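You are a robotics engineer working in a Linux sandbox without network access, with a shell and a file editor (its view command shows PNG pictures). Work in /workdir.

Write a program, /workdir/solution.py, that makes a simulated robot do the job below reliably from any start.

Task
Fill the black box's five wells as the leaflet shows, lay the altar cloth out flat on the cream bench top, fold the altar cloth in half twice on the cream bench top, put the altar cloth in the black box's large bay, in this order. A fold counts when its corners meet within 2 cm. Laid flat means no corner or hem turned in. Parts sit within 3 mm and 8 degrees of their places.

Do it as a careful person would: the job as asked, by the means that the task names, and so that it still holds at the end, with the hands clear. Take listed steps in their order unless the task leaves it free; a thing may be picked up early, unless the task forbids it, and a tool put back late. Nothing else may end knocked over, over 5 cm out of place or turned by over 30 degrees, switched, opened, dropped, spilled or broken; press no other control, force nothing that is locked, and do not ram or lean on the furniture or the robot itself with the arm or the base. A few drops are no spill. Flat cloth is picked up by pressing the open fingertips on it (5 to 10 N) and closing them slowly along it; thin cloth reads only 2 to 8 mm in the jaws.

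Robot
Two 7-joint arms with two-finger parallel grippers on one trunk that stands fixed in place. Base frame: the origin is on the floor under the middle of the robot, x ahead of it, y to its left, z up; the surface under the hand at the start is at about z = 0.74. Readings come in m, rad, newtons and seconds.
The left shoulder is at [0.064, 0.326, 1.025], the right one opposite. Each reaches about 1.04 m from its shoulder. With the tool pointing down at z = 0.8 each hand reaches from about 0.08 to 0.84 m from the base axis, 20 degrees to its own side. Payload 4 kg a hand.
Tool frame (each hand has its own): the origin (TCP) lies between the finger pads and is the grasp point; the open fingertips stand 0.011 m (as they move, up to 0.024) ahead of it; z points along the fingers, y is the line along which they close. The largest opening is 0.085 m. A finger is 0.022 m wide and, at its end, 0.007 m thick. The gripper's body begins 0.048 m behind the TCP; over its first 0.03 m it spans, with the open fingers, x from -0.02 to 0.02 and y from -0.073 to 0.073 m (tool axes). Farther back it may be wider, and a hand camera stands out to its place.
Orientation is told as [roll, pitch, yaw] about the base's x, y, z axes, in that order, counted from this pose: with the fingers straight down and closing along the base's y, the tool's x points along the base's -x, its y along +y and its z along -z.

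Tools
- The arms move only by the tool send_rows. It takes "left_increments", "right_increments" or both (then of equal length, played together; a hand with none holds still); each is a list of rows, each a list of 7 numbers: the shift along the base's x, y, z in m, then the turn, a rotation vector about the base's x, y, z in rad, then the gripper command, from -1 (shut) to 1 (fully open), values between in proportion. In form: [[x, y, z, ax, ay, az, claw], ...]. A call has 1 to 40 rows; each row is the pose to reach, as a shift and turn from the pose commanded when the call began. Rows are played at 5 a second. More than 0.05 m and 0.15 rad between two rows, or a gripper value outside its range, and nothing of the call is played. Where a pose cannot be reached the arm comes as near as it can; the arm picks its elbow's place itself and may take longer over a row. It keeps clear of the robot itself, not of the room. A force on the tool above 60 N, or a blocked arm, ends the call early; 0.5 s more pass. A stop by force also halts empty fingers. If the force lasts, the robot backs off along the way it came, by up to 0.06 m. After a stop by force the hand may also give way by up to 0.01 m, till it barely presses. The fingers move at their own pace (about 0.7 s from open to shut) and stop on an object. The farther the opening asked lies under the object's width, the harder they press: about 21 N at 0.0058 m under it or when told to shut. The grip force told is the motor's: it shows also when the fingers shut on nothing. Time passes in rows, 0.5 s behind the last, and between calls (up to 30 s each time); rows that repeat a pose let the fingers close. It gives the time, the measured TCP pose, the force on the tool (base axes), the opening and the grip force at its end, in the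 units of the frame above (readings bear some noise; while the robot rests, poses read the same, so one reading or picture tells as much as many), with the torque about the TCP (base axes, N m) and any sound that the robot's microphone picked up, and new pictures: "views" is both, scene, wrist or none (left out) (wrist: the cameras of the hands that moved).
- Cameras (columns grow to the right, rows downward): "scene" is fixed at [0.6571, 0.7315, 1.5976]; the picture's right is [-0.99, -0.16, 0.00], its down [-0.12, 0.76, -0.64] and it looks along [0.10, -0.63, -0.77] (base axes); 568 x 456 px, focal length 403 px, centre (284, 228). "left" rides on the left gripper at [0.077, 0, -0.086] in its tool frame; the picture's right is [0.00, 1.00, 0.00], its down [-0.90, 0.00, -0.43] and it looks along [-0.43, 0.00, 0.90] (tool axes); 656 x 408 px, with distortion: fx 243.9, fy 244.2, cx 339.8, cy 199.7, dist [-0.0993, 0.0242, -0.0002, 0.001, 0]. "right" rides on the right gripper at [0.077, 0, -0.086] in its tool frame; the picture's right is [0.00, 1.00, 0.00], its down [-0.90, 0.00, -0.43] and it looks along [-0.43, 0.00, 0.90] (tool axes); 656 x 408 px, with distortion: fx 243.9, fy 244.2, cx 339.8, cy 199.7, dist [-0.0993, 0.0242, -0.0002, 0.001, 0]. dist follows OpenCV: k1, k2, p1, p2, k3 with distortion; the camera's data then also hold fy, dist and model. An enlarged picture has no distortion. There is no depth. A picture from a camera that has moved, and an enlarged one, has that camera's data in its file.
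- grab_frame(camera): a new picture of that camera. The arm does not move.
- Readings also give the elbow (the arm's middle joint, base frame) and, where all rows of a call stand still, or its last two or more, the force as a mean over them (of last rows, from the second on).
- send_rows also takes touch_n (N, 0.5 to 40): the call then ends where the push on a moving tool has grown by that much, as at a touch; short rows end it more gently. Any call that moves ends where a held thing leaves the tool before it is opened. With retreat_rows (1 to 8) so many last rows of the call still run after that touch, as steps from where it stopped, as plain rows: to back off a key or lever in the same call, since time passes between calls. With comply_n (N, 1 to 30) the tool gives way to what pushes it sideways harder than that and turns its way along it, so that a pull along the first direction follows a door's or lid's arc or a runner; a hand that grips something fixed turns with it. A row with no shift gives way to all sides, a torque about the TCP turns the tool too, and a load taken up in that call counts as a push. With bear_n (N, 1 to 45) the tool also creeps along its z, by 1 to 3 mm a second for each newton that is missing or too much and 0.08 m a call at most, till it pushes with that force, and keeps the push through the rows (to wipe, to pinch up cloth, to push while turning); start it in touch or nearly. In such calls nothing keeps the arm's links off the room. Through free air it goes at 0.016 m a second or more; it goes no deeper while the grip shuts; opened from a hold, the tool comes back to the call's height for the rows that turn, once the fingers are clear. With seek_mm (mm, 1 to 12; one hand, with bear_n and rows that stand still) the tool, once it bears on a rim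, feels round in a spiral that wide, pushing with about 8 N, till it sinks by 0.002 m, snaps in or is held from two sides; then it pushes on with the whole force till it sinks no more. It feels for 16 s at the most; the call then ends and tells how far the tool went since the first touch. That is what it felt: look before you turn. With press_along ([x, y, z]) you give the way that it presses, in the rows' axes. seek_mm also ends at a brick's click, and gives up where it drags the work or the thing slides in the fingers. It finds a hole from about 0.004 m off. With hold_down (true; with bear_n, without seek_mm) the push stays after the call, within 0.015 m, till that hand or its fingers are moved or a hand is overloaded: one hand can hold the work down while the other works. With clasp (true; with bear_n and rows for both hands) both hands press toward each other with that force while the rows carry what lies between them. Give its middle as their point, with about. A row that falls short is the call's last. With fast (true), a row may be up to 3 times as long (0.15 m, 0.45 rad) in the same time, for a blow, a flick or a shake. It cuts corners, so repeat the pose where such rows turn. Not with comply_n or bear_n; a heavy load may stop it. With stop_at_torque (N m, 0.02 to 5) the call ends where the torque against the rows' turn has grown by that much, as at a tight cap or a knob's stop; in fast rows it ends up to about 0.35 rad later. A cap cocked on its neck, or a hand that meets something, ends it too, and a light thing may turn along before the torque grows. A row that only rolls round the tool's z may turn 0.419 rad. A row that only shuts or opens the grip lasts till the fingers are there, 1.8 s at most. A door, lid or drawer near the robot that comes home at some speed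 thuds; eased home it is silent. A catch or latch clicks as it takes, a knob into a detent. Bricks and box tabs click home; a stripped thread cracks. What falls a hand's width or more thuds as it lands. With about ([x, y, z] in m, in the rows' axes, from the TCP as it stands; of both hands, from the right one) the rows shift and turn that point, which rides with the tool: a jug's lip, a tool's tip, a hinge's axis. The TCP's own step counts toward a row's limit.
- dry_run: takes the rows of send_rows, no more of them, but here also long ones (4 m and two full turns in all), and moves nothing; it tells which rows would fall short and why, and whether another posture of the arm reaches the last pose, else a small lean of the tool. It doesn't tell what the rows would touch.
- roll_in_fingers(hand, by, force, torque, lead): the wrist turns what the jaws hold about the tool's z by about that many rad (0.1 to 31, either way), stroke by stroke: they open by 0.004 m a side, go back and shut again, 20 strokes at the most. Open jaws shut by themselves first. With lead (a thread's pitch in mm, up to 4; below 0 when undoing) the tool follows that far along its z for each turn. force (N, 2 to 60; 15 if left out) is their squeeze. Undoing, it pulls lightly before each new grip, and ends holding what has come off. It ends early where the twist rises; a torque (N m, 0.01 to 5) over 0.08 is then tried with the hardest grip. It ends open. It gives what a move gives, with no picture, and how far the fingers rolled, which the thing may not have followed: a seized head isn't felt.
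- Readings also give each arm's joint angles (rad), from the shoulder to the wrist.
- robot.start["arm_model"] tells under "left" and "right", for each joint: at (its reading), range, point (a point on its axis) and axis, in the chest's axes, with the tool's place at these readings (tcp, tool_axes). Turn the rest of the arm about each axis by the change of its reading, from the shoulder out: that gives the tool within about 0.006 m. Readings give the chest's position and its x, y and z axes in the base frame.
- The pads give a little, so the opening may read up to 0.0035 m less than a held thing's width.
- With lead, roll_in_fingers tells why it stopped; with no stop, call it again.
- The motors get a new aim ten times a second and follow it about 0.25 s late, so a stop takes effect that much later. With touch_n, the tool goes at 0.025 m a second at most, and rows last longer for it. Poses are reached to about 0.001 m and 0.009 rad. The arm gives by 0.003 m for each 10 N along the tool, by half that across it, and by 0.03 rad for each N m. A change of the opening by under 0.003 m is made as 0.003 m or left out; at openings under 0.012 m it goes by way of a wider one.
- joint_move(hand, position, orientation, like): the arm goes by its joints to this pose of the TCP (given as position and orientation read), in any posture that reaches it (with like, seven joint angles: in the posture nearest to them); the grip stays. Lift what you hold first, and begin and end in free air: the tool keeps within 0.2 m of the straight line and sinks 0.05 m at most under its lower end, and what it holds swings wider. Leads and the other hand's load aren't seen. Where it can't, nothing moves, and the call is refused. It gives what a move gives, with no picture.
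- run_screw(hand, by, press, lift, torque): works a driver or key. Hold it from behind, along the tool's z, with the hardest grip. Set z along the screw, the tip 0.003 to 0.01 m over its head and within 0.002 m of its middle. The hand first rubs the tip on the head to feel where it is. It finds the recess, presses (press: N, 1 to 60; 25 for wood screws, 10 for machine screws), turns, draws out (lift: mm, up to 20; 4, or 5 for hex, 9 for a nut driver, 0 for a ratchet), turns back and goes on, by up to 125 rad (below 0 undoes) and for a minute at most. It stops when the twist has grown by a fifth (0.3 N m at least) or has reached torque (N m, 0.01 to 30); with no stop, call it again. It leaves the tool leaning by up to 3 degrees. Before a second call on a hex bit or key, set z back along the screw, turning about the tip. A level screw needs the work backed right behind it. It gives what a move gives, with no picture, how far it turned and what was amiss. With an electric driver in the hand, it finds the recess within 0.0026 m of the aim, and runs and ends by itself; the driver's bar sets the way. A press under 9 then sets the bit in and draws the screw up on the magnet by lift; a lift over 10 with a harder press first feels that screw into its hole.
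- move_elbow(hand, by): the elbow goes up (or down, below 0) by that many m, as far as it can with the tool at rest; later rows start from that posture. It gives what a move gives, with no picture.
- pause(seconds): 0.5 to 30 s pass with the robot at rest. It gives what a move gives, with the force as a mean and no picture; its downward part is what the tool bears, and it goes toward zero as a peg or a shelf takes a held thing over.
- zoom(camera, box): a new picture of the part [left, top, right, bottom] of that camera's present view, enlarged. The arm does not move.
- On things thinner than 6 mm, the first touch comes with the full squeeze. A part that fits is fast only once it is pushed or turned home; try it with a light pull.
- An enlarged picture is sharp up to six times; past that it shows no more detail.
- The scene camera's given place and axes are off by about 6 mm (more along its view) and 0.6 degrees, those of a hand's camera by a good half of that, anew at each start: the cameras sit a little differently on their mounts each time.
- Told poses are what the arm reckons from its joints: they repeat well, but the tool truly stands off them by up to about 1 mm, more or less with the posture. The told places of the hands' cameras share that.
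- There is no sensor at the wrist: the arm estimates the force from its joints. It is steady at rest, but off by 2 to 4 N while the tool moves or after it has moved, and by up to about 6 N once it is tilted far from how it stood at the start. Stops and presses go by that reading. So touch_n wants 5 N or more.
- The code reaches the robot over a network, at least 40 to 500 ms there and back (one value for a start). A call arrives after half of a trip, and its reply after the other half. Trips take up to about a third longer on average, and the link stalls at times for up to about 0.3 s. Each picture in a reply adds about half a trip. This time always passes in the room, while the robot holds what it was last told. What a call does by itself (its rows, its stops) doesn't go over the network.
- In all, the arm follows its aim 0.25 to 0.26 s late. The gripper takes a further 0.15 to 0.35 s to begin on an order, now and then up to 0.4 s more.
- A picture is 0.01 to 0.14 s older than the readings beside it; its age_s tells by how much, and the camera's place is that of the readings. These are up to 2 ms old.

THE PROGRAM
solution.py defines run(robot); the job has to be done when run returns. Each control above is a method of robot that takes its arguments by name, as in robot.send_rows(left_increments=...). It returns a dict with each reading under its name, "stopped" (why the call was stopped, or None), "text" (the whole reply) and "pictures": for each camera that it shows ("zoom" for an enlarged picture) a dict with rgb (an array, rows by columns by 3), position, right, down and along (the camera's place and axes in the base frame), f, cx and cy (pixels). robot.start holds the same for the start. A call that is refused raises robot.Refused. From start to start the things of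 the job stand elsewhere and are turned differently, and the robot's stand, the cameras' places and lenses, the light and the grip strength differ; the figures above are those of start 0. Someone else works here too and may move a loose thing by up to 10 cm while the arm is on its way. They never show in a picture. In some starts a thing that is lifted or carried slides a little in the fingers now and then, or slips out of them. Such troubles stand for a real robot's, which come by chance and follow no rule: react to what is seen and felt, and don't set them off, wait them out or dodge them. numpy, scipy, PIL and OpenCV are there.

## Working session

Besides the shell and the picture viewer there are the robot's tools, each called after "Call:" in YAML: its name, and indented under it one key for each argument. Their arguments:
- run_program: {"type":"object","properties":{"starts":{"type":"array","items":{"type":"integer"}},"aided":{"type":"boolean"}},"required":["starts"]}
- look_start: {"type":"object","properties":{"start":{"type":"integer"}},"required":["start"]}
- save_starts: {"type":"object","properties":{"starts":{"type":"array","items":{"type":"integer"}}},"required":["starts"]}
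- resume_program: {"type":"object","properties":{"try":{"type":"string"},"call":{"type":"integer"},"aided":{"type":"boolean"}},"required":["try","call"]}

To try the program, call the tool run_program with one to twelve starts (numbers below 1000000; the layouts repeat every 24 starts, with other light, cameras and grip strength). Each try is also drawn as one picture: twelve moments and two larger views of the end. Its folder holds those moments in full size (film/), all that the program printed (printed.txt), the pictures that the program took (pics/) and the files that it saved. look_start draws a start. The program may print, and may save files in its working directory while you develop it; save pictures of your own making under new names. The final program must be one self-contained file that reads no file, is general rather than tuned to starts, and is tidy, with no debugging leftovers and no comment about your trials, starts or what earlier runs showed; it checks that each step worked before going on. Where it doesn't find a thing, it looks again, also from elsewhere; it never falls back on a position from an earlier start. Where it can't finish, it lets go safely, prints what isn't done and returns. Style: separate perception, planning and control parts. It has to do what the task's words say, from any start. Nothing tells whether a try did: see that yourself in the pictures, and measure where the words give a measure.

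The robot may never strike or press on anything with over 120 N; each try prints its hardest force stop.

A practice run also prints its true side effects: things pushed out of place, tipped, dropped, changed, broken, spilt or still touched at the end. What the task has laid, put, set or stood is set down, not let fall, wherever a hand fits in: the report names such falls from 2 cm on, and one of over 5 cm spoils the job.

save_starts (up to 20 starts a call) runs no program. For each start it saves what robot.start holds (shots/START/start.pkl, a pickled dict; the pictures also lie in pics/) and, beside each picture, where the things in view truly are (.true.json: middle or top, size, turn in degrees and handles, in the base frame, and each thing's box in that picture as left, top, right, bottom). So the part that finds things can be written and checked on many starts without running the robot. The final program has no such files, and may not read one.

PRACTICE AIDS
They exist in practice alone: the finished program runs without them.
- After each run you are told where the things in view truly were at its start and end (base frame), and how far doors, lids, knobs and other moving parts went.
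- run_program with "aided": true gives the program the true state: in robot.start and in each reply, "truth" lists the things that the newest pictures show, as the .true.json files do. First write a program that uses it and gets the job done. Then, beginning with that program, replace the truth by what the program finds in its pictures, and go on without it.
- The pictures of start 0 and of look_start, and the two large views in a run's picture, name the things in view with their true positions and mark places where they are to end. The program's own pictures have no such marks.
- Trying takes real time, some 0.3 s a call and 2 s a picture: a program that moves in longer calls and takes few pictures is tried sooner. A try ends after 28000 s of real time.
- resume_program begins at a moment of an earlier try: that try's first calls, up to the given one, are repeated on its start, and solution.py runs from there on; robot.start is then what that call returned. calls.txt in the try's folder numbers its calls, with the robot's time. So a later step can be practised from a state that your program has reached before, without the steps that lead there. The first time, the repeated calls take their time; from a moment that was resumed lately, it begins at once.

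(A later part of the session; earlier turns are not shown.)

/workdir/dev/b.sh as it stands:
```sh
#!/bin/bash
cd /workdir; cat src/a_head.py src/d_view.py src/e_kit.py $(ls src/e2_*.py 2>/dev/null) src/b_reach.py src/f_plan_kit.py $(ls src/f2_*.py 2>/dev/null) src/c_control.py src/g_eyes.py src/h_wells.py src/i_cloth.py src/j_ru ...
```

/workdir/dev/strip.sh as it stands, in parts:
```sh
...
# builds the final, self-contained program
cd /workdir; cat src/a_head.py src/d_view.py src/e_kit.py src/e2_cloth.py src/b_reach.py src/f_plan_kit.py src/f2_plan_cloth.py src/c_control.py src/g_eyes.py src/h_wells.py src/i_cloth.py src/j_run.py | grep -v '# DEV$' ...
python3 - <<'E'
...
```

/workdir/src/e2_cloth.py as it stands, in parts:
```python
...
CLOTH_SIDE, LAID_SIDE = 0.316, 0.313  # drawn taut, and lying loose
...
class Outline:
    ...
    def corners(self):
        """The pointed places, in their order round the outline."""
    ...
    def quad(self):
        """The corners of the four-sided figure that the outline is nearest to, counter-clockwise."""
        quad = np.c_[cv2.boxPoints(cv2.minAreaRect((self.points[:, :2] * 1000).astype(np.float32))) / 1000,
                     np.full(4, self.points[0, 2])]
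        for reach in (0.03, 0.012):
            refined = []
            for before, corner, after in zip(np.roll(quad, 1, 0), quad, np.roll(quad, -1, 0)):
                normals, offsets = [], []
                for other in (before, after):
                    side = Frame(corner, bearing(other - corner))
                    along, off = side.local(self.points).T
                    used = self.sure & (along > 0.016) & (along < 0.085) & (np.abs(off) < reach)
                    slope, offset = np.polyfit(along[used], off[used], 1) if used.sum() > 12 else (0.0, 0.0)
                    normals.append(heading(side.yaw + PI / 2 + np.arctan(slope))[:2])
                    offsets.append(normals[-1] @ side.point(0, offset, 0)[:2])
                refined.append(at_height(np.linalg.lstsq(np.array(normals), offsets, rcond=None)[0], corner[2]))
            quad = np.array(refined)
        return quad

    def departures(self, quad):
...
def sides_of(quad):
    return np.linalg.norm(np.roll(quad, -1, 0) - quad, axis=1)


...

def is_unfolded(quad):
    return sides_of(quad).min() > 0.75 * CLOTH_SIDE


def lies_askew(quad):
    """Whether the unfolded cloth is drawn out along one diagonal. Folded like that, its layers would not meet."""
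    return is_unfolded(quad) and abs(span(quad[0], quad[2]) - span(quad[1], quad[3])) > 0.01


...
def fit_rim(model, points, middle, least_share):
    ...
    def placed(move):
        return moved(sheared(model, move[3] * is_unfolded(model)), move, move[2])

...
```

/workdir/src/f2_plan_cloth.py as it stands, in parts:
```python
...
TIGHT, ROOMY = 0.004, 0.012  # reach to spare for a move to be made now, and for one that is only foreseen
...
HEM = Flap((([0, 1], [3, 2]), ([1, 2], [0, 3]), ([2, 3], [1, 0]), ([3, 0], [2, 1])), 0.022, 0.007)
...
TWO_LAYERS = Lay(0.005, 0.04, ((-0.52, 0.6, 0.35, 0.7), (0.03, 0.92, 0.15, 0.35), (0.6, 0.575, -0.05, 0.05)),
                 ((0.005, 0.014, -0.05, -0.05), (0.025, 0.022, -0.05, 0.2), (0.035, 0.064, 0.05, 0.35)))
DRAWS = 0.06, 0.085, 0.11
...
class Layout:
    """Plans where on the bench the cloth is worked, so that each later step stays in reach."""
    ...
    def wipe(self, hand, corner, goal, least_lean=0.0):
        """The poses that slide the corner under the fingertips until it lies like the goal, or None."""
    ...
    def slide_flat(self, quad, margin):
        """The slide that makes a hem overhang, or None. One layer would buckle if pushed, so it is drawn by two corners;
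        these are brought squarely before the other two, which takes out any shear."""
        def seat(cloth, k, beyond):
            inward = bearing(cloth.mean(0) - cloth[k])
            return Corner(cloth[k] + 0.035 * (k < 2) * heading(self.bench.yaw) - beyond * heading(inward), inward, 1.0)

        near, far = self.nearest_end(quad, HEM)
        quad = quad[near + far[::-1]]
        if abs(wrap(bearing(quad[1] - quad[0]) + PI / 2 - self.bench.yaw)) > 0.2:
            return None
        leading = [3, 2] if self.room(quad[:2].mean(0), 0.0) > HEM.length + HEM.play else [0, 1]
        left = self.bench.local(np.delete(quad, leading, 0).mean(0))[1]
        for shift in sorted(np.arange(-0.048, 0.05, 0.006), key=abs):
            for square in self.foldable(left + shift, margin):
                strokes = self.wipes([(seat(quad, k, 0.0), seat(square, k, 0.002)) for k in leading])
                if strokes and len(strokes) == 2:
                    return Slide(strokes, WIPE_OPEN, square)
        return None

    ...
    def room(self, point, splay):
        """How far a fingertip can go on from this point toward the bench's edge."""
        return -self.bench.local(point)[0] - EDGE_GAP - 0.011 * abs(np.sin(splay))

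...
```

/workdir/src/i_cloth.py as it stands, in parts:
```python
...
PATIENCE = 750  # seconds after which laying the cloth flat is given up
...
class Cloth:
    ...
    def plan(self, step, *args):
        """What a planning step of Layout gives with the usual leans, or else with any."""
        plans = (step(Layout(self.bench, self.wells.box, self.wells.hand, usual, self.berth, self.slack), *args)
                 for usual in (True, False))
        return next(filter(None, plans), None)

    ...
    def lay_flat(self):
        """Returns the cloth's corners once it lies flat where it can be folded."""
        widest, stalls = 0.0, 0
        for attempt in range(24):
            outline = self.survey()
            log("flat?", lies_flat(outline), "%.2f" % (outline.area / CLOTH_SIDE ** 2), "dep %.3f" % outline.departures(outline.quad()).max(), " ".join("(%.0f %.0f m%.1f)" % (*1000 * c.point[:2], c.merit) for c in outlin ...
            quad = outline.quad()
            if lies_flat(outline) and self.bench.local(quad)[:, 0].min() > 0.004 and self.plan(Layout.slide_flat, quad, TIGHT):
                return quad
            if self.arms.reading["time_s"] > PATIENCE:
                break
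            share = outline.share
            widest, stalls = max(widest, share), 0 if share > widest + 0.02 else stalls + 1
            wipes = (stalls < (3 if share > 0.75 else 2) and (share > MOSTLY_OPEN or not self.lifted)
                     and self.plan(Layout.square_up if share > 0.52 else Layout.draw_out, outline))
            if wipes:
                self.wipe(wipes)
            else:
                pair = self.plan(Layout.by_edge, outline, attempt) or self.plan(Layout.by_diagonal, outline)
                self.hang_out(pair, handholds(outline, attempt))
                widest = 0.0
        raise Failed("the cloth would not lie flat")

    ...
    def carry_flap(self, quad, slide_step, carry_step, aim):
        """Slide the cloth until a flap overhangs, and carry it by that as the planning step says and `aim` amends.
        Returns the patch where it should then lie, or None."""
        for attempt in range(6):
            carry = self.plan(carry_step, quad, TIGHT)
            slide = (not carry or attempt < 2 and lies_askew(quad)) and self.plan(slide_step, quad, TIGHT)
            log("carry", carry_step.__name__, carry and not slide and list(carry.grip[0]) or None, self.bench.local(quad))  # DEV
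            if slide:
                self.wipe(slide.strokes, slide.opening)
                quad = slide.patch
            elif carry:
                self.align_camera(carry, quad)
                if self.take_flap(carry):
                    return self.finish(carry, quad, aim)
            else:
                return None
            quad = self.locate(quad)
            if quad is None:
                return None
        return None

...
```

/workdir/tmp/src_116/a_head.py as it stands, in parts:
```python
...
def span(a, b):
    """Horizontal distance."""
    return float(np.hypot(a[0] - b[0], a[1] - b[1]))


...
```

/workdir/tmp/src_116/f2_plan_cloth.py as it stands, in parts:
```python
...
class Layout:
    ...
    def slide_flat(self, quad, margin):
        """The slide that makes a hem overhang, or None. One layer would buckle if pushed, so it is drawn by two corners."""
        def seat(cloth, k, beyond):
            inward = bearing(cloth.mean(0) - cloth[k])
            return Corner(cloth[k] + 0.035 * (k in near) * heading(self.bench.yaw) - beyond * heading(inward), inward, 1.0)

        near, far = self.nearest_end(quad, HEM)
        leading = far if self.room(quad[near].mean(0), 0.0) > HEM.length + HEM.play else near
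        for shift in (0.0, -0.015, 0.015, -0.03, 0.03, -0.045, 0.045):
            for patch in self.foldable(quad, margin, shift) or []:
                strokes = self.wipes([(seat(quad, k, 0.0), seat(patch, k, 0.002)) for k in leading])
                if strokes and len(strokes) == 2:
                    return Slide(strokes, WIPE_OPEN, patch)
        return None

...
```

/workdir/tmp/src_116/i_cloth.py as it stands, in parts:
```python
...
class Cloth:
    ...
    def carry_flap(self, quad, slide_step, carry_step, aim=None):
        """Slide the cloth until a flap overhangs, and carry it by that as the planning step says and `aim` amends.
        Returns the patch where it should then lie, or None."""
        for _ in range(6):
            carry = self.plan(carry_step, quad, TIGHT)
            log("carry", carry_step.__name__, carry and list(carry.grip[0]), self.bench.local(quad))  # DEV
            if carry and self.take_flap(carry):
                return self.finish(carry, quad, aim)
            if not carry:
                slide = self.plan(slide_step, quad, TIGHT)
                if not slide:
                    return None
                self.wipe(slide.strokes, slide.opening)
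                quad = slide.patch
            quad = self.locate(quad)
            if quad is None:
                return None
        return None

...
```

```bash
cd /workdir; python3 - <<'E'
def sub(f,a,b):
    s=open(f).read(); assert s.count(a)==1,(f,a,s.count(a)); open(f,'w').write(s.replace(a,b))
sub('src/i_cloth.py','''        for attempt in range(6):
            carry = self.plan(carry_step, quad, TIGHT)
            slide = (not carry or attempt < 2 and lies_askew(quad)) and self.plan(slide_step, quad, TIGHT)
''','''        for _ in range(6):
            carry = self.plan(carry_step, quad, TIGHT)
            slide = not carry and self.plan(slide_step, quad, TIGHT)
''')
sub('src/i_cloth.py','''        widest, stalls = 0.0, 0
        for attempt in range(24):''','''        widest, stalls, trued = 0.0, 0, False
        for attempt in range(24):''')
sub('src/i_cloth.py','''                return quad
            if self.arms.reading["time_s"] > PATIENCE:''','''                wipes = not trued and lies_askew(quad) and self.plan(Layout.square_up, outline)
                if not wipes or len(wipes) < 2:
                    return quad
                self.wipe(wipes)
                trued = True
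                continue
            if self.arms.reading["time_s"] > PATIENCE:''')
sub('src/e2_cloth.py','''    """Whether the unfolded cloth is drawn out along one diagonal. Folded like that, its layers would not meet."""
    return is_unfolded(quad) and abs(span(quad[0], quad[2]) - span(quad[1], quad[3])) > 0.01''','''    """Whether the flat cloth is drawn out along one diagonal. Folded like that, its layers would not meet."""
    return abs(span(quad[0], quad[2]) - span(quad[1], quad[3])) > 0.006''')
sub('src/e2_cloth.py','''def is_unfolded(quad):
    return sides_of(quad).min() > 0.75 * CLOTH_SIDE


''','')
sub('src/e2_cloth.py','move[3] * is_unfolded(model)','move[3] * (sides_of(model).min() > 0.75 * CLOTH_SIDE)')
sub('src/f2_plan_cloth.py','''so it is drawn by two corners;
        these are brought squarely before the other two, which takes out any shear."""''','''so it is drawn by two corners."""''')
sub('src/f2_plan_cloth.py','''if self.room(quad[:2].mean(0), 0.0) > HEM.length + HEM.play else''','''if max(self.room(tip, 0.0) for tip in quad[:2]) > HEM.length + HEM.play else''')
sub('src/f2_plan_cloth.py','((0.005, 0.014, -0.05, -0.05), (0.025, 0.022, -0.05, 0.2), (0.035, 0.064, 0.05, 0.35))','((0.002, 0.014, -0.05, -0.05), (0.022, 0.022, -0.05, 0.2), (0.032, 0.064, 0.05, 0.35))')
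E
sed -n 1,75p src/f2_plan_cloth.py; sed -n 160,262p src/e2_cloth.py; dev/b.sh cap
```

```text
# ======================================================================================
# Planning: the cloth
# ======================================================================================

TOUCH_Z = 0.765     # of the TCP when the fingertips stand on the bench
HELD_BELOW = 0.018  # from the TCP down to the pinched cloth
TIGHT, ROOMY = 0.004, 0.012  # reach to spare for a move to be made now, and for one that is only foreseen
OVER_CLOTH, ARMS_BERTH = 0.85, 0.04
CORNER_INSET, CORNER_LEAN = 0.035, 0.35
WIPE_OPEN, WIPE_INSET, WIPE_BEYOND, WIPE_LEANS = 0.013, 0.028, 0.003, (0.25, 0.38, 0.5, 0.65, 0.8)


@dataclass(frozen=True)
class Sweep:
    """How held cloth is lifted and laid down again."""
    lift: tuple       # the held line's shift toward the trailing side, and its height, before it travels
    waypoints: tuple  # its distance from where it ends, its height, the hands' tilt, and their further swing for reach
    lead: float       # the laid cloth reaches from this far before the held line
    trail: float      # to this far behind it
    width: float
    border: float     # bench left free before it


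# Just after the hem has met the bench the way down is shallow, so that the hem trails and is not turned under.
HANG = Sweep((0.0, 1.0), ((0.42, 1.2, 0.3, 1.1), (0.4, 1.165, 0.3, 1.1), (0.35, 1.14, 0.3, 1.1), (0.2, 0.99, 0.3, 0.8),
                          (0.05, 0.82, 0.15, 0.5), (0.0, 0.773, 0.0, 0.5)), 0.03, 0.39, 0.22, 0.05)
SPREAD = Sweep((0.0, 0.95), ((0.32, 1.075, 0.5, 1.0), (0.31, 1.05, 0.5, 1.0), (0.27, 1.033, 0.5, 1.0), (0.16, 0.925, 0.4, 0.8),
                             (0.05, 0.808, 0.15, 0.4), (0.0, 0.771, 0.0, 0.3)), 0.025, 0.291, 0.316, 0.025)
UNFURL = Sweep((0.0, 0.95), ((0.27, 1.02, 0.3, 1.0), (0.26, 0.985, 0.3, 1.0), (0.22, 0.965, 0.3, 1.0), (0.14, 0.895, 0.25, 0.8),
                             (0.05, 0.805, 0.1, 0.5), (0.0, 0.772, 0.0, 0.4)), 0.02, 0.22, 0.44, 0.02)


@dataclass(frozen=True)
class Flap:
    """A part of the cloth that is slid out over the bench's edge, to be taken by its faces."""
    ends: tuple    # choices of the corners round the flap, with those opposite; the best first
    length: float  # of the cloth between the jaws
    play: float    # by which that may be off


HEM = Flap((([0, 1], [3, 2]), ([1, 2], [0, 3]), ([2, 3], [1, 0]), ([3, 0], [2, 1])), 0.022, 0.007)
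SHORT_END = Flap((([2, 1], [3, 0]), ([3, 0], [2, 1])), 0.022, 0.007)
OPEN_CORNER = Flap((([0], [2]),), 0.038, 0.009)


@dataclass(frozen=True)
class Lay:
    """How a flap is laid on the rest of the cloth."""
    aside: float    # the flap is laid this far to one side, since the next step shifts it back
    opening: float
    arc: tuple      # its place ahead of and above the crease, as shares of its length, with the least and greatest tilt
    ending: tuple   # the advance, height and tilts where the fingers let go, and as they draw away


# A long hem that leans back between the jaws would fall back when it is let go, so for it they end upright.
ONE_LAYER = Lay(0.0, 0.05, ((-0.52, 0.6, 0.35, 0.7), (0.03, 0.92, 0.2, 0.4), (0.58, 0.575, 0.1, 0.2)),
                ((-0.0015, 0.014, 0.0, 0.0), (0.0325, 0.022, 0.0, 0.2), (0.0385, 0.064, 0.1, 0.3)))
TWO_LAYERS = Lay(0.005, 0.04, ((-0.52, 0.6, 0.35, 0.7), (0.03, 0.92, 0.15, 0.35), (0.6, 0.575, -0.05, 0.05)),
                 ((0.002, 0.014, -0.05, -0.05), (0.022, 0.022, -0.05, 0.2), (0.032, 0.064, 0.05, 0.35)))
DRAWS = 0.06, 0.085, 0.11
SLACKS = 0.0, 0.3, 0.55, 0.62, 0.7, 0.85
STUB = 0.017   # the held cloth runs straight on for this far beyond the fingertips
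SHORT = 0.031  # it is set down this short of the far end; let go, the flap falls on to there
EDGE_TILT, EDGE_OPEN, EDGE_GAP, EDGE_DIP = 1.0, 0.07, 0.004, 0.043
HEM_SEAT, END_SEAT = 0.13, 0.072         # from the middle of a hem to each hand; from a half's open corner to the hand
HEM_PULL = 0.005                         # each hand draws the hem outward by this much
SLIDE_LAG, SLIDE_LAG_TURN = 0.003, 0.03  # of the cloth behind the fingertips that slide it
HALF_Z, QUARTER_Z = BENCH_Z + 0.005, BENCH_Z + 0.008


@dataclass
class Slide:
    """The poses {hand: poses} of fingertips that press on the cloth with this opening, and where it then lies."""
def beyond(quad, points):
    return beyond_sides(quad, points).max(1)


def moved(quad, middle, swing):
    return at_height(middle, quad[0, 2]) + (quad - quad.mean(0)) @ turn(swing * UP).T


def sheared(quad, angle):
    along = unit(quad[1] - quad[0])
    return quad + angle * np.outer((quad - quad.mean(0)) @ np.cross(UP, along), along)


def lies_askew(quad):
    """Whether the flat cloth is drawn out along one diagonal. Folded like that, its layers would not meet."""
    return abs(span(quad[0], quad[2]) - span(quad[1], quad[3])) > 0.006


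def in_order_of(model, quad):
    """The same corners, beginning with the one that answers to the model's first."""
    return max((np.roll(quad, k, 0) for k in range(4)), key=lambda rolled: (rolled * (model - model.mean(0))).sum())


def find_cloth(view, z=BENCH_Z + 0.002):
    """The outline of the purple cloth with its gold print, as it lies at this height; or None."""
    purple = tidied(view.mask("purple"), 1, 0)
    pieces = blobs(purple, 300)
    if not pieces:
        return None
    size = view.pixel_size(view.on_level(pieces[0].mean(0), z))
    hull = cv2.morphologyEx(purple.astype(np.uint8), cv2.MORPH_CLOSE, disc(0.02 / size)) > 0
    cloth = tidied(purple | (hull & view.mask("print", "dark")), 0, max(2, 0.004 / size))
    pixels = max(cv2.findContours(cloth.astype(np.uint8), cv2.RETR_EXTERNAL, cv2.CHAIN_APPROX_NONE)[0],
                 key=cv2.contourArea)[:, 0].astype(float)
    pixels = np.mean([np.roll(pixels, shift, 0) for shift in range(-1, 2)], 0)
    points = view.on_level(pixels, z)
    if cv2.contourArea(points[:, :2].astype(np.float32), oriented=True) < 0:
        points = points[::-1]
    lengths = np.r_[0, np.cumsum(np.linalg.norm(np.diff(points, axis=0), axis=1))]
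    marks = np.arange(0, lengths[-1], OUTLINE_STEP)
    outline = Outline(view, np.column_stack([np.interp(marks, lengths, column) for column in points.T]), None)
    if not 0.005 < outline.area < 0.13:
        return None
    on, back = outline.chords(0.006)
    beside = view.project(outline.points + np.cross(on - back, UP) * max(0.4, 4 * size / 0.012))
    outline.sure = view.inside(beside) & (view.sample(view.mask("ground", "print").astype(np.float32), beside[None])[0] > 0.5)
    return outline


def lies_flat(outline):
    """Whether the outline is the cloth's whole square, with no corner or hem turned in."""
    quad = outline.quad()
    tips = np.linalg.norm(outline.points[:, None] - quad, axis=-1).min(0)
    return (outline.share > 0.93 and sides_of(quad).min() > 0.95 * CLOTH_SIDE
            and tips.max() < 0.008 and outline.departures(quad).max() < 0.009 and outline.sure.mean() > 0.85)


def lies_neatly(outline, quad, model, open_corners, play):
    """Whether the layers meet at these corners of the outline's figure, and it is at most this much larger than the model."""
    excess = sides_of(quad) - sides_of(model)
    ledges = [[outline.ledge(quad[k], quad[k - by], length) for by in (1, 3)] for k in open_corners for length in (0.05, 0.11)]
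    gaps = [np.hypot(*(inset * (depth > 0.09) for inset, depth in pair)) for pair in ledges]
    log("neat?", sides_of(quad), outline.departures(quad).max(), "gaps", np.array(gaps), quad[:, :2])  # DEV
    return (-0.02 < excess.min() and excess.max() < play and outline.departures(quad).max() < 0.016
            and max(gaps) < 0.022 and outline.fallen_back(quad) not in open_corners)


def fit_rim(model, points, middle, least_share):
    """The model patch moved from this middle, and sheared if it is a single layer, until its rim runs through the points.
    None if it does not, or if they make up less than this share of it."""
    def placed(move):
        return moved(sheared(model, move[3] * (sides_of(model).min() > 0.75 * CLOTH_SIDE)), move, move[2])

    if len(points) * OUTLINE_STEP < least_share * sides_of(model).sum():
        return None
    fit = least_squares(lambda move: beyond(placed(move), points), [*middle[:2], 0.0, 0.0], loss="soft_l1", f_scale=0.002)
    log("fit", fit.x, np.percentile(np.abs(fit.fun), [50, 90, 100]))  # DEV
    return placed(fit.x) if np.percentile(np.abs(fit.fun), 90) < 0.008 else None


def fit_patch(outline, model, bench):
    """The model patch moved onto the outline, of which a part may droop over the bench's edge; None if they differ."""
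    return fit_rim(model, outline.points[outline.sure & (bench.local(outline.points)[:, 0] > 0.01)], outline.middle, 0.6)


def fit_far_end(outline, model, bench):
    """The model patch moved onto the outline's far side and its corners, which show even beneath a lifted flap; or None."""
    if not outline:
        return None
    far = np.sort(bench.local(model)[:, 0])[2:].mean()
    used = outline.sure & (np.abs(beyond(model, outline.points)) < 0.025) & (bench.local(outline.points)[:, 0] > far - 0.07)
    return fit_rim(model, outline.points[used], model.mean(0), 0.18)
```

Call:
run_program:
  starts: [14,16,119,130,168,170,171,172,173,175,177,180]
  aided: true

```text
start 14: the program ran to its end; ended at 386 s after 200 calls; force stops 0; side effects: none; picture: runs/121_start14/film.png
truly, at the start (base frame, m): altar kit box middle [0.767, -0.223, 0.757], turned -98.0 degrees; votive candle middle [0.586, -0.327, 0.769], turned -82.0 degrees; moon oil bottle middle [0.587, -0.146, 0.779], turned -82.0 degrees; rose salt jar middle [0.693, -0.415, 0.771], turned -111.0 degrees; jade point middle [0.6, -0.27, 0.776], turned -71.0 degrees; incense tube middle [0.718, -0.508, 0.772], turned -73.0 degrees; altar cloth middle [0.727, 0.349, 0.761], its own corners [[0.628, 0.423, 0.742], [0.646, 0.276, 0.741], [0.698, 0.228, 0.741], [0.849, 0.38, 0.741]], 33% lying open; cream bench top top [0.9, 0.05, 0.74], turned -180.0 degrees; black box's large bay top [0.771, -0.197, 0.744], turned 172.0 degrees
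truly, at the end (base frame, m): altar kit box middle [0.767, -0.22, 0.757], turned -98.0 degrees; votive candle middle [0.833, -0.334, 0.781], turned -102.0 degrees; moon oil bottle middle [0.792, -0.329, 0.791], turned -83.0 degrees; rose salt jar middle [0.751, -0.323, 0.783], turned -111.0 degrees; jade point middle [0.71, -0.317, 0.788], turned -68.0 degrees; incense tube middle [0.672, -0.312, 0.784], turned -73.0 degrees; altar cloth middle [0.767, -0.191, 0.747], its own corners [[0.691, -0.26, 0.747], [0.695, -0.263, 0.747], [0.691, -0.253, 0.753], [0.688, -0.259, 0.745]], 26% lying open; cream bench top top [0.9, 0.05, 0.74], turned -180.0 degrees; black box's large bay top [0.771, -0.194, 0.744], turned 172.0 degrees
The job is done.

start 16: the program ran to its end; ended at 396 s after 178 calls; force stops 0; side effects: none; picture: runs/121_start16/film.png
truly, at the start (base frame, m): altar kit box middle [0.387, -0.71, 0.757], turned -116.0 degrees; votive candle middle [0.175, -0.656, 0.769], turned -153.0 degrees; moon oil bottle middle [0.322, -0.527, 0.779], turned -107.0 degrees; rose salt jar middle [0.191, -0.828, 0.771], turned -146.0 degrees; jade point middle [0.23, -0.593, 0.776], turned -116.0 degrees; incense tube middle [0.154, -0.755, 0.772], turned -102.0 degrees; altar cloth middle [0.761, -0.267, 0.761], its own corners [[0.743, -0.145, 0.742], [0.652, -0.262, 0.741], [0.655, -0.333, 0.741], [0.869, -0.331, 0.741]], 33% lying open; cream bench top top [0.672, -0.601, 0.74], turned 135.0 degrees; black box's large bay top [0.399, -0.687, 0.744], turned 154.0 degrees
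truly, at the end (base frame, m): altar kit box middle [0.389, -0.71, 0.757], turned -116.0 degrees; votive candle middle [0.416, -0.839, 0.781], turned -152.0 degrees; moon oil bottle middle [0.378, -0.822, 0.791], turned 113.0 degrees; rose salt jar middle [0.341, -0.803, 0.783], turned -145.0 degrees; jade point middle [0.304, -0.785, 0.788], turned -146.0 degrees; incense tube middle [0.269, -0.769, 0.784], turned -103.0 degrees; altar cloth middle [0.402, -0.686, 0.748], its own corners [[0.308, -0.725, 0.746], [0.304, -0.727, 0.747], [0.305, -0.722, 0.752], [0.308, -0.726, 0.745]], 27% lying open; cream bench top top [0.672, -0.601, 0.74], turned 135.0 degrees; black box's large bay top [0.4, -0.687, 0.744], turned 154.0 degrees
The job is done.

start 119: the program ran to its end; ended at 360 s after 174 calls; force stops 0; side effects: none; picture: runs/121_start119/film.png
truly, at the start (base frame, m): altar kit box middle [0.749, -0.297, 0.757], turned -95.0 degrees; votive candle middle [0.575, -0.327, 0.769], turned -93.0 degrees; moon oil bottle middle [0.652, -0.113, 0.779], turned -79.0 degrees; rose salt jar middle [0.708, -0.51, 0.771], turned -103.0 degrees; jade point middle [0.595, -0.278, 0.776], turned -70.0 degrees; incense tube middle [0.572, -0.376, 0.772], turned -98.0 degrees; altar cloth middle [0.727, 0.349, 0.761], its own corners [[0.628, 0.423, 0.742], [0.646, 0.275, 0.741], [0.698, 0.228, 0.741], [0.849, 0.38, 0.741]], 33% lying open; cream bench top top [0.9, 0.05, 0.74], turned 180.0 degrees; black box's large bay top [0.751, -0.271, 0.744], turned 175.0 degrees
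truly, at the end (base frame, m): altar kit box middle [0.749, -0.297, 0.757], turned -95.0 degrees; votive candle middle [0.82, -0.409, 0.781], turned -178.0 degrees; moon oil bottle middle [0.779, -0.405, 0.791], turned -79.0 degrees; rose salt jar middle [0.737, -0.401, 0.783], turned -104.0 degrees; jade point middle [0.697, -0.397, 0.788], turned -66.0 degrees; incense tube middle [0.658, -0.393, 0.784], turned -98.0 degrees; altar cloth middle [0.744, -0.277, 0.748], its own corners [[0.67, -0.35, 0.747], [0.666, -0.341, 0.746], [0.666, -0.335, 0.752], [0.668, -0.35, 0.745]], 27% lying open; cream bench top top [0.9, 0.05, 0.74], turned 180.0 degrees; black box's large bay top [0.752, -0.271, 0.744], turned 175.0 degrees
The job is done.

start 130: the program ran to its end; ended at 368 s after 194 calls; force stops 0; side effects: none; picture: runs/121_start130/film.png
truly, at the start (base frame, m): altar kit box middle [0.745, -0.335, 0.757], turned -88.0 degrees; votive candle middle [0.596, -0.27, 0.769], turned -90.0 degrees; moon oil bottle middle [0.611, -0.131, 0.779], turned -124.0 degrees; rose salt jar middle [0.709, -0.553, 0.771], turned -118.0 degrees; jade point middle [0.716, -0.137, 0.776], turned -77.0 degrees; incense tube middle [0.576, -0.345, 0.772], turned -81.0 degrees; altar cloth middle [0.727, 0.349, 0.761], its own corners [[0.628, 0.423, 0.742], [0.646, 0.275, 0.741], [0.698, 0.228, 0.741], [0.849, 0.38, 0.741]], 33% lying open; cream bench top top [0.9, 0.05, 0.74], turned 180.0 degrees; black box's large bay top [0.744, -0.309, 0.744], turned -178.0 degrees
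truly, at the end (base frame, m): altar kit box middle [0.747, -0.334, 0.757], turned -88.0 degrees; votive candle middle [0.832, -0.436, 0.781], turned -81.0 degrees; moon oil bottle middle [0.79, -0.438, 0.791], turned -125.0 degrees; rose salt jar middle [0.749, -0.439, 0.783], turned 160.0 degrees; jade point middle [0.708, -0.44, 0.788], turned -58.0 degrees; incense tube middle [0.669, -0.442, 0.784], turned -78.0 degrees; altar cloth middle [0.744, -0.305, 0.748], its own corners [[0.683, -0.385, 0.747], [0.682, -0.389, 0.748], [0.679, -0.382, 0.752], [0.683, -0.388, 0.745]], 27% lying open; cream bench top top [0.9, 0.05, 0.74], turned 180.0 degrees; black box's large bay top [0.746, -0.308, 0.744], turned -178.0 degrees
The job is done.

start 168: the program ran to its end; ended at 366 s after 182 calls; force stops 0; side effects: none; picture: runs/121_start168/film.png
truly, at the start (base frame, m): altar kit box middle [0.764, -0.326, 0.757], turned -80.0 degrees; votive candle middle [0.598, -0.157, 0.769], turned -80.0 degrees; moon oil bottle middle [0.567, -0.052, 0.779], turned -102.0 degrees; rose salt jar middle [0.571, -0.429, 0.771], turned -62.0 degrees; jade point middle [0.527, -0.104, 0.776], turned -60.0 degrees; incense tube middle [0.57, -0.297, 0.772], turned -113.0 degrees; altar cloth middle [0.677, 0.399, 0.761], its own corners [[0.578, 0.473, 0.742], [0.596, 0.325, 0.741], [0.648, 0.278, 0.741], [0.799, 0.43, 0.741]], 33% lying open; cream bench top top [0.85, 0.1, 0.74], turned 180.0 degrees; black box's large bay top [0.76, -0.301, 0.744], turned -170.0 degrees
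truly, at the end (base frame, m): altar kit box middle [0.764, -0.326, 0.757], turned -80.0 degrees; votive candle middle [0.863, -0.416, 0.781], turned -80.0 degrees; moon oil bottle middle [0.822, -0.423, 0.791], turned -132.0 degrees; rose salt jar middle [0.78, -0.43, 0.783], turned -62.0 degrees; jade point middle [0.741, -0.437, 0.788], turned -50.0 degrees; incense tube middle [0.702, -0.444, 0.784], turned -112.0 degrees; altar cloth middle [0.758, -0.299, 0.747], its own corners [[0.707, -0.387, 0.747], [0.71, -0.39, 0.747], [0.703, -0.38, 0.753], [0.708, -0.391, 0.745]], 27% lying open; cream bench top top [0.85, 0.1, 0.74], turned 180.0 degrees; black box's large bay top [0.76, -0.301, 0.744], turned -170.0 degrees
The job is done.

start 170: the program ran to its end; ended at 353 s after 164 calls; force stops 0; side effects: none; picture: runs/121_start170/film.png
truly, at the start (base frame, m): altar kit box middle [0.755, -0.391, 0.757], turned -94.0 degrees; votive candle middle [0.599, -0.431, 0.769], turned -86.0 degrees; moon oil bottle middle [0.596, -0.214, 0.779], turned -100.0 degrees; rose salt jar middle [0.687, -0.594, 0.771], turned -80.0 degrees; jade point middle [0.576, -0.368, 0.776], turned -62.0 degrees; incense tube middle [0.633, -0.563, 0.772], turned -98.0 degrees; altar cloth middle [0.727, 0.249, 0.761], its own corners [[0.628, 0.323, 0.742], [0.646, 0.175, 0.741], [0.698, 0.128, 0.741], [0.849, 0.28, 0.741]], 33% lying open; cream bench top top [0.9, -0.05, 0.74], turned 180.0 degrees; black box's large bay top [0.757, -0.365, 0.744], turned 176.0 degrees
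truly, at the end (base frame, m): altar kit box middle [0.755, -0.391, 0.757], turned -94.0 degrees; votive candle middle [0.828, -0.501, 0.781], turned -126.0 degrees; moon oil bottle middle [0.786, -0.499, 0.791], turned -100.0 degrees; rose salt jar middle [0.745, -0.496, 0.783], turned -60.0 degrees; jade point middle [0.704, -0.492, 0.788], turned -64.0 degrees; incense tube middle [0.665, -0.49, 0.784], turned -104.0 degrees; altar cloth middle [0.757, -0.364, 0.748], its own corners [[0.681, -0.435, 0.747], [0.678, -0.434, 0.748], [0.68, -0.433, 0.754], [0.681, -0.434, 0.745]], 27% lying open; cream bench top top [0.9, -0.05, 0.74], turned 180.0 degrees; black box's large bay top [0.757, -0.365, 0.744], turned 176.0 degrees
The job is done.

start 171: the program ran to its end; ended at 368 s after 199 calls; force stops 0; side effects: none; picture: runs/121_start171/film.png
truly, at the start (base frame, m): altar kit box middle [0.769, -0.378, 0.757], turned -93.0 degrees; votive candle middle [0.592, -0.322, 0.769], turned -90.0 degrees; moon oil bottle middle [0.654, -0.118, 0.779], turned -130.0 degrees; rose salt jar middle [0.582, -0.438, 0.771], turned -107.0 degrees; jade point middle [0.616, -0.261, 0.776], turned -88.0 degrees; incense tube middle [0.617, -0.381, 0.772], turned -115.0 degrees; altar cloth middle [0.727, 0.349, 0.761], its own corners [[0.628, 0.423, 0.742], [0.646, 0.276, 0.741], [0.698, 0.228, 0.741], [0.849, 0.38, 0.741]], 33% lying open; cream bench top top [0.9, 0.05, 0.74], turned -180.0 degrees; black box's large bay top [0.77, -0.352, 0.744], turned 177.0 degrees
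truly, at the end (base frame, m): altar kit box middle [0.768, -0.375, 0.757], turned -94.0 degrees; votive candle middle [0.841, -0.486, 0.781], turned -91.0 degrees; moon oil bottle middle [0.798, -0.483, 0.791], turned -128.0 degrees; rose salt jar middle [0.758, -0.479, 0.783], turned -106.0 degrees; jade point middle [0.717, -0.477, 0.788], turned -65.0 degrees; incense tube middle [0.678, -0.473, 0.784], turned -115.0 degrees; altar cloth middle [0.769, -0.347, 0.747], its own corners [[0.698, -0.418, 0.747], [0.698, -0.422, 0.748], [0.696, -0.413, 0.753], [0.697, -0.422, 0.745]], 27% lying open; cream bench top top [0.9, 0.05, 0.74], turned -180.0 degrees; black box's large bay top [0.77, -0.349, 0.744], turned 176.0 degrees
The job is done.

start 172: the program ran to its end; ended at 126 s after 73 calls; force stops 0; side effects: ak crystal on the floor; picture: runs/121_start172/film.png
truly, at the start (base frame, m): altar kit box middle [0.754, -0.323, 0.757], turned -93.0 degrees; votive candle middle [0.581, -0.311, 0.769], turned -86.0 degrees; moon oil bottle middle [0.592, -0.183, 0.779], turned -70.0 degrees; rose salt jar middle [0.673, -0.526, 0.771], turned -83.0 degrees; jade point middle [0.59, -0.255, 0.776], turned -79.0 degrees; incense tube middle [0.59, -0.41, 0.772], turned -97.0 degrees; altar cloth middle [0.727, 0.349, 0.761], its own corners [[0.628, 0.423, 0.742], [0.646, 0.275, 0.741], [0.698, 0.228, 0.741], [0.849, 0.38, 0.741]], 33% lying open; cream bench top top [0.9, 0.05, 0.74], turned 180.0 degrees; black box's large bay top [0.755, -0.297, 0.744], turned 177.0 degrees
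truly, at the end (base frame, m): altar kit box middle [0.754, -0.325, 0.757], turned -93.0 degrees; votive candle middle [0.83, -0.434, 0.781], turned -106.0 degrees; moon oil bottle middle [0.788, -0.432, 0.791], turned -60.0 degrees; rose salt jar middle [0.746, -0.43, 0.783], turned -83.0 degrees; jade point middle [0.421, -0.294, 0.012], turned -102.0 degrees; incense tube middle [0.59, -0.41, 0.772], turned -97.0 degrees; altar cloth middle [0.727, 0.349, 0.761], its own corners [[0.628, 0.423, 0.742], [0.646, 0.275, 0.741], [0.698, 0.228, 0.741], [0.849, 0.38, 0.741]], 33% lying open; cream bench top top [0.9, 0.05, 0.74], turned 180.0 degrees; black box's large bay top [0.756, -0.299, 0.744], turned 177.0 degrees
Stopped: the jade point was not found
Not done: seat the jade point; seat the incense tube; lay the cloth flat; fold it once; fold it again; put it in the bay

start 173: the program ran to its end; ended at 434 s after 216 calls; force stops 0; side effects: none; picture: runs/121_start173/film.png
truly, at the start (base frame, m): altar kit box middle [0.763, -0.372, 0.757], turned -102.0 degrees; votive candle middle [0.594, -0.269, 0.769], turned -68.0 degrees; moon oil bottle middle [0.598, -0.163, 0.779], turned -111.0 degrees; rose salt jar middle [0.58, -0.491, 0.771], turned -81.0 degrees; jade point middle [0.66, -0.162, 0.776], turned -80.0 degrees; incense tube middle [0.575, -0.41, 0.772], turned -79.0 degrees; altar cloth middle [0.727, 0.349, 0.761], its own corners [[0.628, 0.423, 0.742], [0.646, 0.275, 0.741], [0.698, 0.228, 0.741], [0.849, 0.38, 0.741]], 33% lying open; cream bench top top [0.9, 0.05, 0.74], turned 180.0 degrees; black box's large bay top [0.768, -0.347, 0.744], turned 168.0 degrees
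truly, at the end (base frame, m): altar kit box middle [0.767, -0.367, 0.757], turned -102.0 degrees; votive candle middle [0.825, -0.486, 0.781], turned -69.0 degrees; moon oil bottle middle [0.783, -0.477, 0.791], turned -111.0 degrees; rose salt jar middle [0.743, -0.468, 0.783], turned -81.0 degrees; jade point middle [0.703, -0.46, 0.788], turned -72.0 degrees; incense tube middle [0.665, -0.451, 0.784], turned -79.0 degrees; altar cloth middle [0.771, -0.339, 0.748], its own corners [[0.693, -0.405, 0.746], [0.689, -0.406, 0.746], [0.688, -0.401, 0.751], [0.695, -0.407, 0.745]], 27% lying open; cream bench top top [0.9, 0.05, 0.74], turned 180.0 degrees; black box's large bay top [0.773, -0.341, 0.744], turned 168.0 degrees
The job is done.

start 175: the program ran to its end; ended at 419 s after 224 calls; force stops 0; side effects: none; picture: runs/121_start175/film.png
truly, at the start (base frame, m): altar kit box middle [0.761, -0.365, 0.757], turned -92.0 degrees; votive candle middle [0.606, -0.236, 0.769], turned -114.0 degrees; moon oil bottle middle [0.603, -0.174, 0.779], turned -65.0 degrees; rose salt jar middle [0.603, -0.451, 0.771], turned -118.0 degrees; jade point middle [0.657, -0.18, 0.776], turned -36.0 degrees; incense tube middle [0.592, -0.319, 0.772], turned -56.0 degrees; altar cloth middle [0.727, 0.349, 0.761], its own corners [[0.628, 0.423, 0.742], [0.646, 0.275, 0.741], [0.698, 0.228, 0.741], [0.849, 0.38, 0.741]], 33% lying open; cream bench top top [0.9, 0.05, 0.74], turned 180.0 degrees; black box's large bay top [0.762, -0.339, 0.744], turned 178.0 degrees
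truly, at the end (base frame, m): altar kit box middle [0.762, -0.364, 0.757], turned -92.0 degrees; votive candle middle [0.84, -0.471, 0.781], turned -154.0 degrees; moon oil bottle middle [0.799, -0.47, 0.791], turned -65.0 degrees; rose salt jar middle [0.757, -0.468, 0.783], turned -118.0 degrees; jade point middle [0.717, -0.467, 0.788], turned -122.0 degrees; incense tube middle [0.678, -0.466, 0.784], turned -58.0 degrees; altar cloth middle [0.759, -0.338, 0.748], its own corners [[0.696, -0.418, 0.747], [0.692, -0.417, 0.747], [0.692, -0.408, 0.753], [0.694, -0.422, 0.745]], 27% lying open; cream bench top top [0.9, 0.05, 0.74], turned 180.0 degrees; black box's large bay top [0.763, -0.338, 0.744], turned 178.0 degrees
The job is done.

start 177: the program ran to its end; ended at 314 s after 168 calls; force stops 0; side effects: none; picture: runs/121_start177/film.png
truly, at the start (base frame, m): altar kit box middle [0.701, -0.363, 0.757], turned -89.0 degrees; votive candle middle [0.539, -0.362, 0.769], turned -97.0 degrees; moon oil bottle middle [0.569, -0.167, 0.779], turned -83.0 degrees; rose salt jar middle [0.67, -0.577, 0.771], turned -113.0 degrees; jade point middle [0.536, -0.31, 0.776], turned -61.0 degrees; incense tube middle [0.542, -0.476, 0.772], turned -73.0 degrees; altar cloth middle [0.677, 0.299, 0.761], its own corners [[0.578, 0.373, 0.742], [0.596, 0.225, 0.741], [0.648, 0.178, 0.741], [0.799, 0.33, 0.741]], 33% lying open; cream bench top top [0.85, 0.0, 0.74], turned 180.0 degrees; black box's large bay top [0.701, -0.337, 0.744], turned -179.0 degrees
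truly, at the end (base frame, m): altar kit box middle [0.7, -0.361, 0.757], turned -89.0 degrees; votive candle middle [0.782, -0.465, 0.781], turned -147.0 degrees; moon oil bottle middle [0.74, -0.466, 0.791], turned -84.0 degrees; rose salt jar middle [0.699, -0.466, 0.783], turned -113.0 degrees; jade point middle [0.658, -0.467, 0.788], turned -60.0 degrees; incense tube middle [0.619, -0.467, 0.784], turned -73.0 degrees; altar cloth middle [0.699, -0.33, 0.748], its own corners [[0.631, -0.407, 0.747], [0.634, -0.412, 0.747], [0.629, -0.407, 0.753], [0.632, -0.406, 0.745]], 27% lying open; cream bench top top [0.85, 0.0, 0.74], turned 180.0 degrees; black box's large bay top [0.7, -0.335, 0.744], turned -179.0 degrees
The job is done.

start 180: the program ran to its end; ended at 329 s after 172 calls; force stops 0; side effects: none; picture: runs/121_start180/film.png
truly, at the start (base frame, m): altar kit box middle [0.708, -0.308, 0.757], turned -96.0 degrees; votive candle middle [0.548, -0.38, 0.769], turned -100.0 degrees; moon oil bottle middle [0.54, -0.161, 0.779], turned -94.0 degrees; rose salt jar middle [0.545, -0.505, 0.771], turned -97.0 degrees; jade point middle [0.548, -0.328, 0.776], turned -66.0 degrees; incense tube middle [0.619, -0.515, 0.772], turned -119.0 degrees; altar cloth middle [0.677, 0.299, 0.761], its own corners [[0.578, 0.373, 0.742], [0.596, 0.225, 0.741], [0.648, 0.178, 0.741], [0.799, 0.33, 0.741]], 33% lying open; cream bench top top [0.85, 0.0, 0.74], turned 180.0 degrees; black box's large bay top [0.711, -0.282, 0.744], turned 174.0 degrees
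truly, at the end (base frame, m): altar kit box middle [0.709, -0.309, 0.757], turned -96.0 degrees; votive candle middle [0.778, -0.422, 0.781], turned -151.0 degrees; moon oil bottle middle [0.737, -0.418, 0.791], turned -94.0 degrees; rose salt jar middle [0.696, -0.413, 0.783], turned -97.0 degrees; jade point middle [0.655, -0.409, 0.788], turned -66.0 degrees; incense tube middle [0.616, -0.405, 0.784], turned -119.0 degrees; altar cloth middle [0.705, -0.284, 0.747], its own corners [[0.632, -0.356, 0.747], [0.633, -0.36, 0.747], [0.632, -0.351, 0.752], [0.631, -0.36, 0.745]], 27% lying open; cream bench top top [0.85, 0.0, 0.74], turned 180.0 degrees; black box's large bay top [0.712, -0.283, 0.744], turned 174.0 degrees
The job is done.
```

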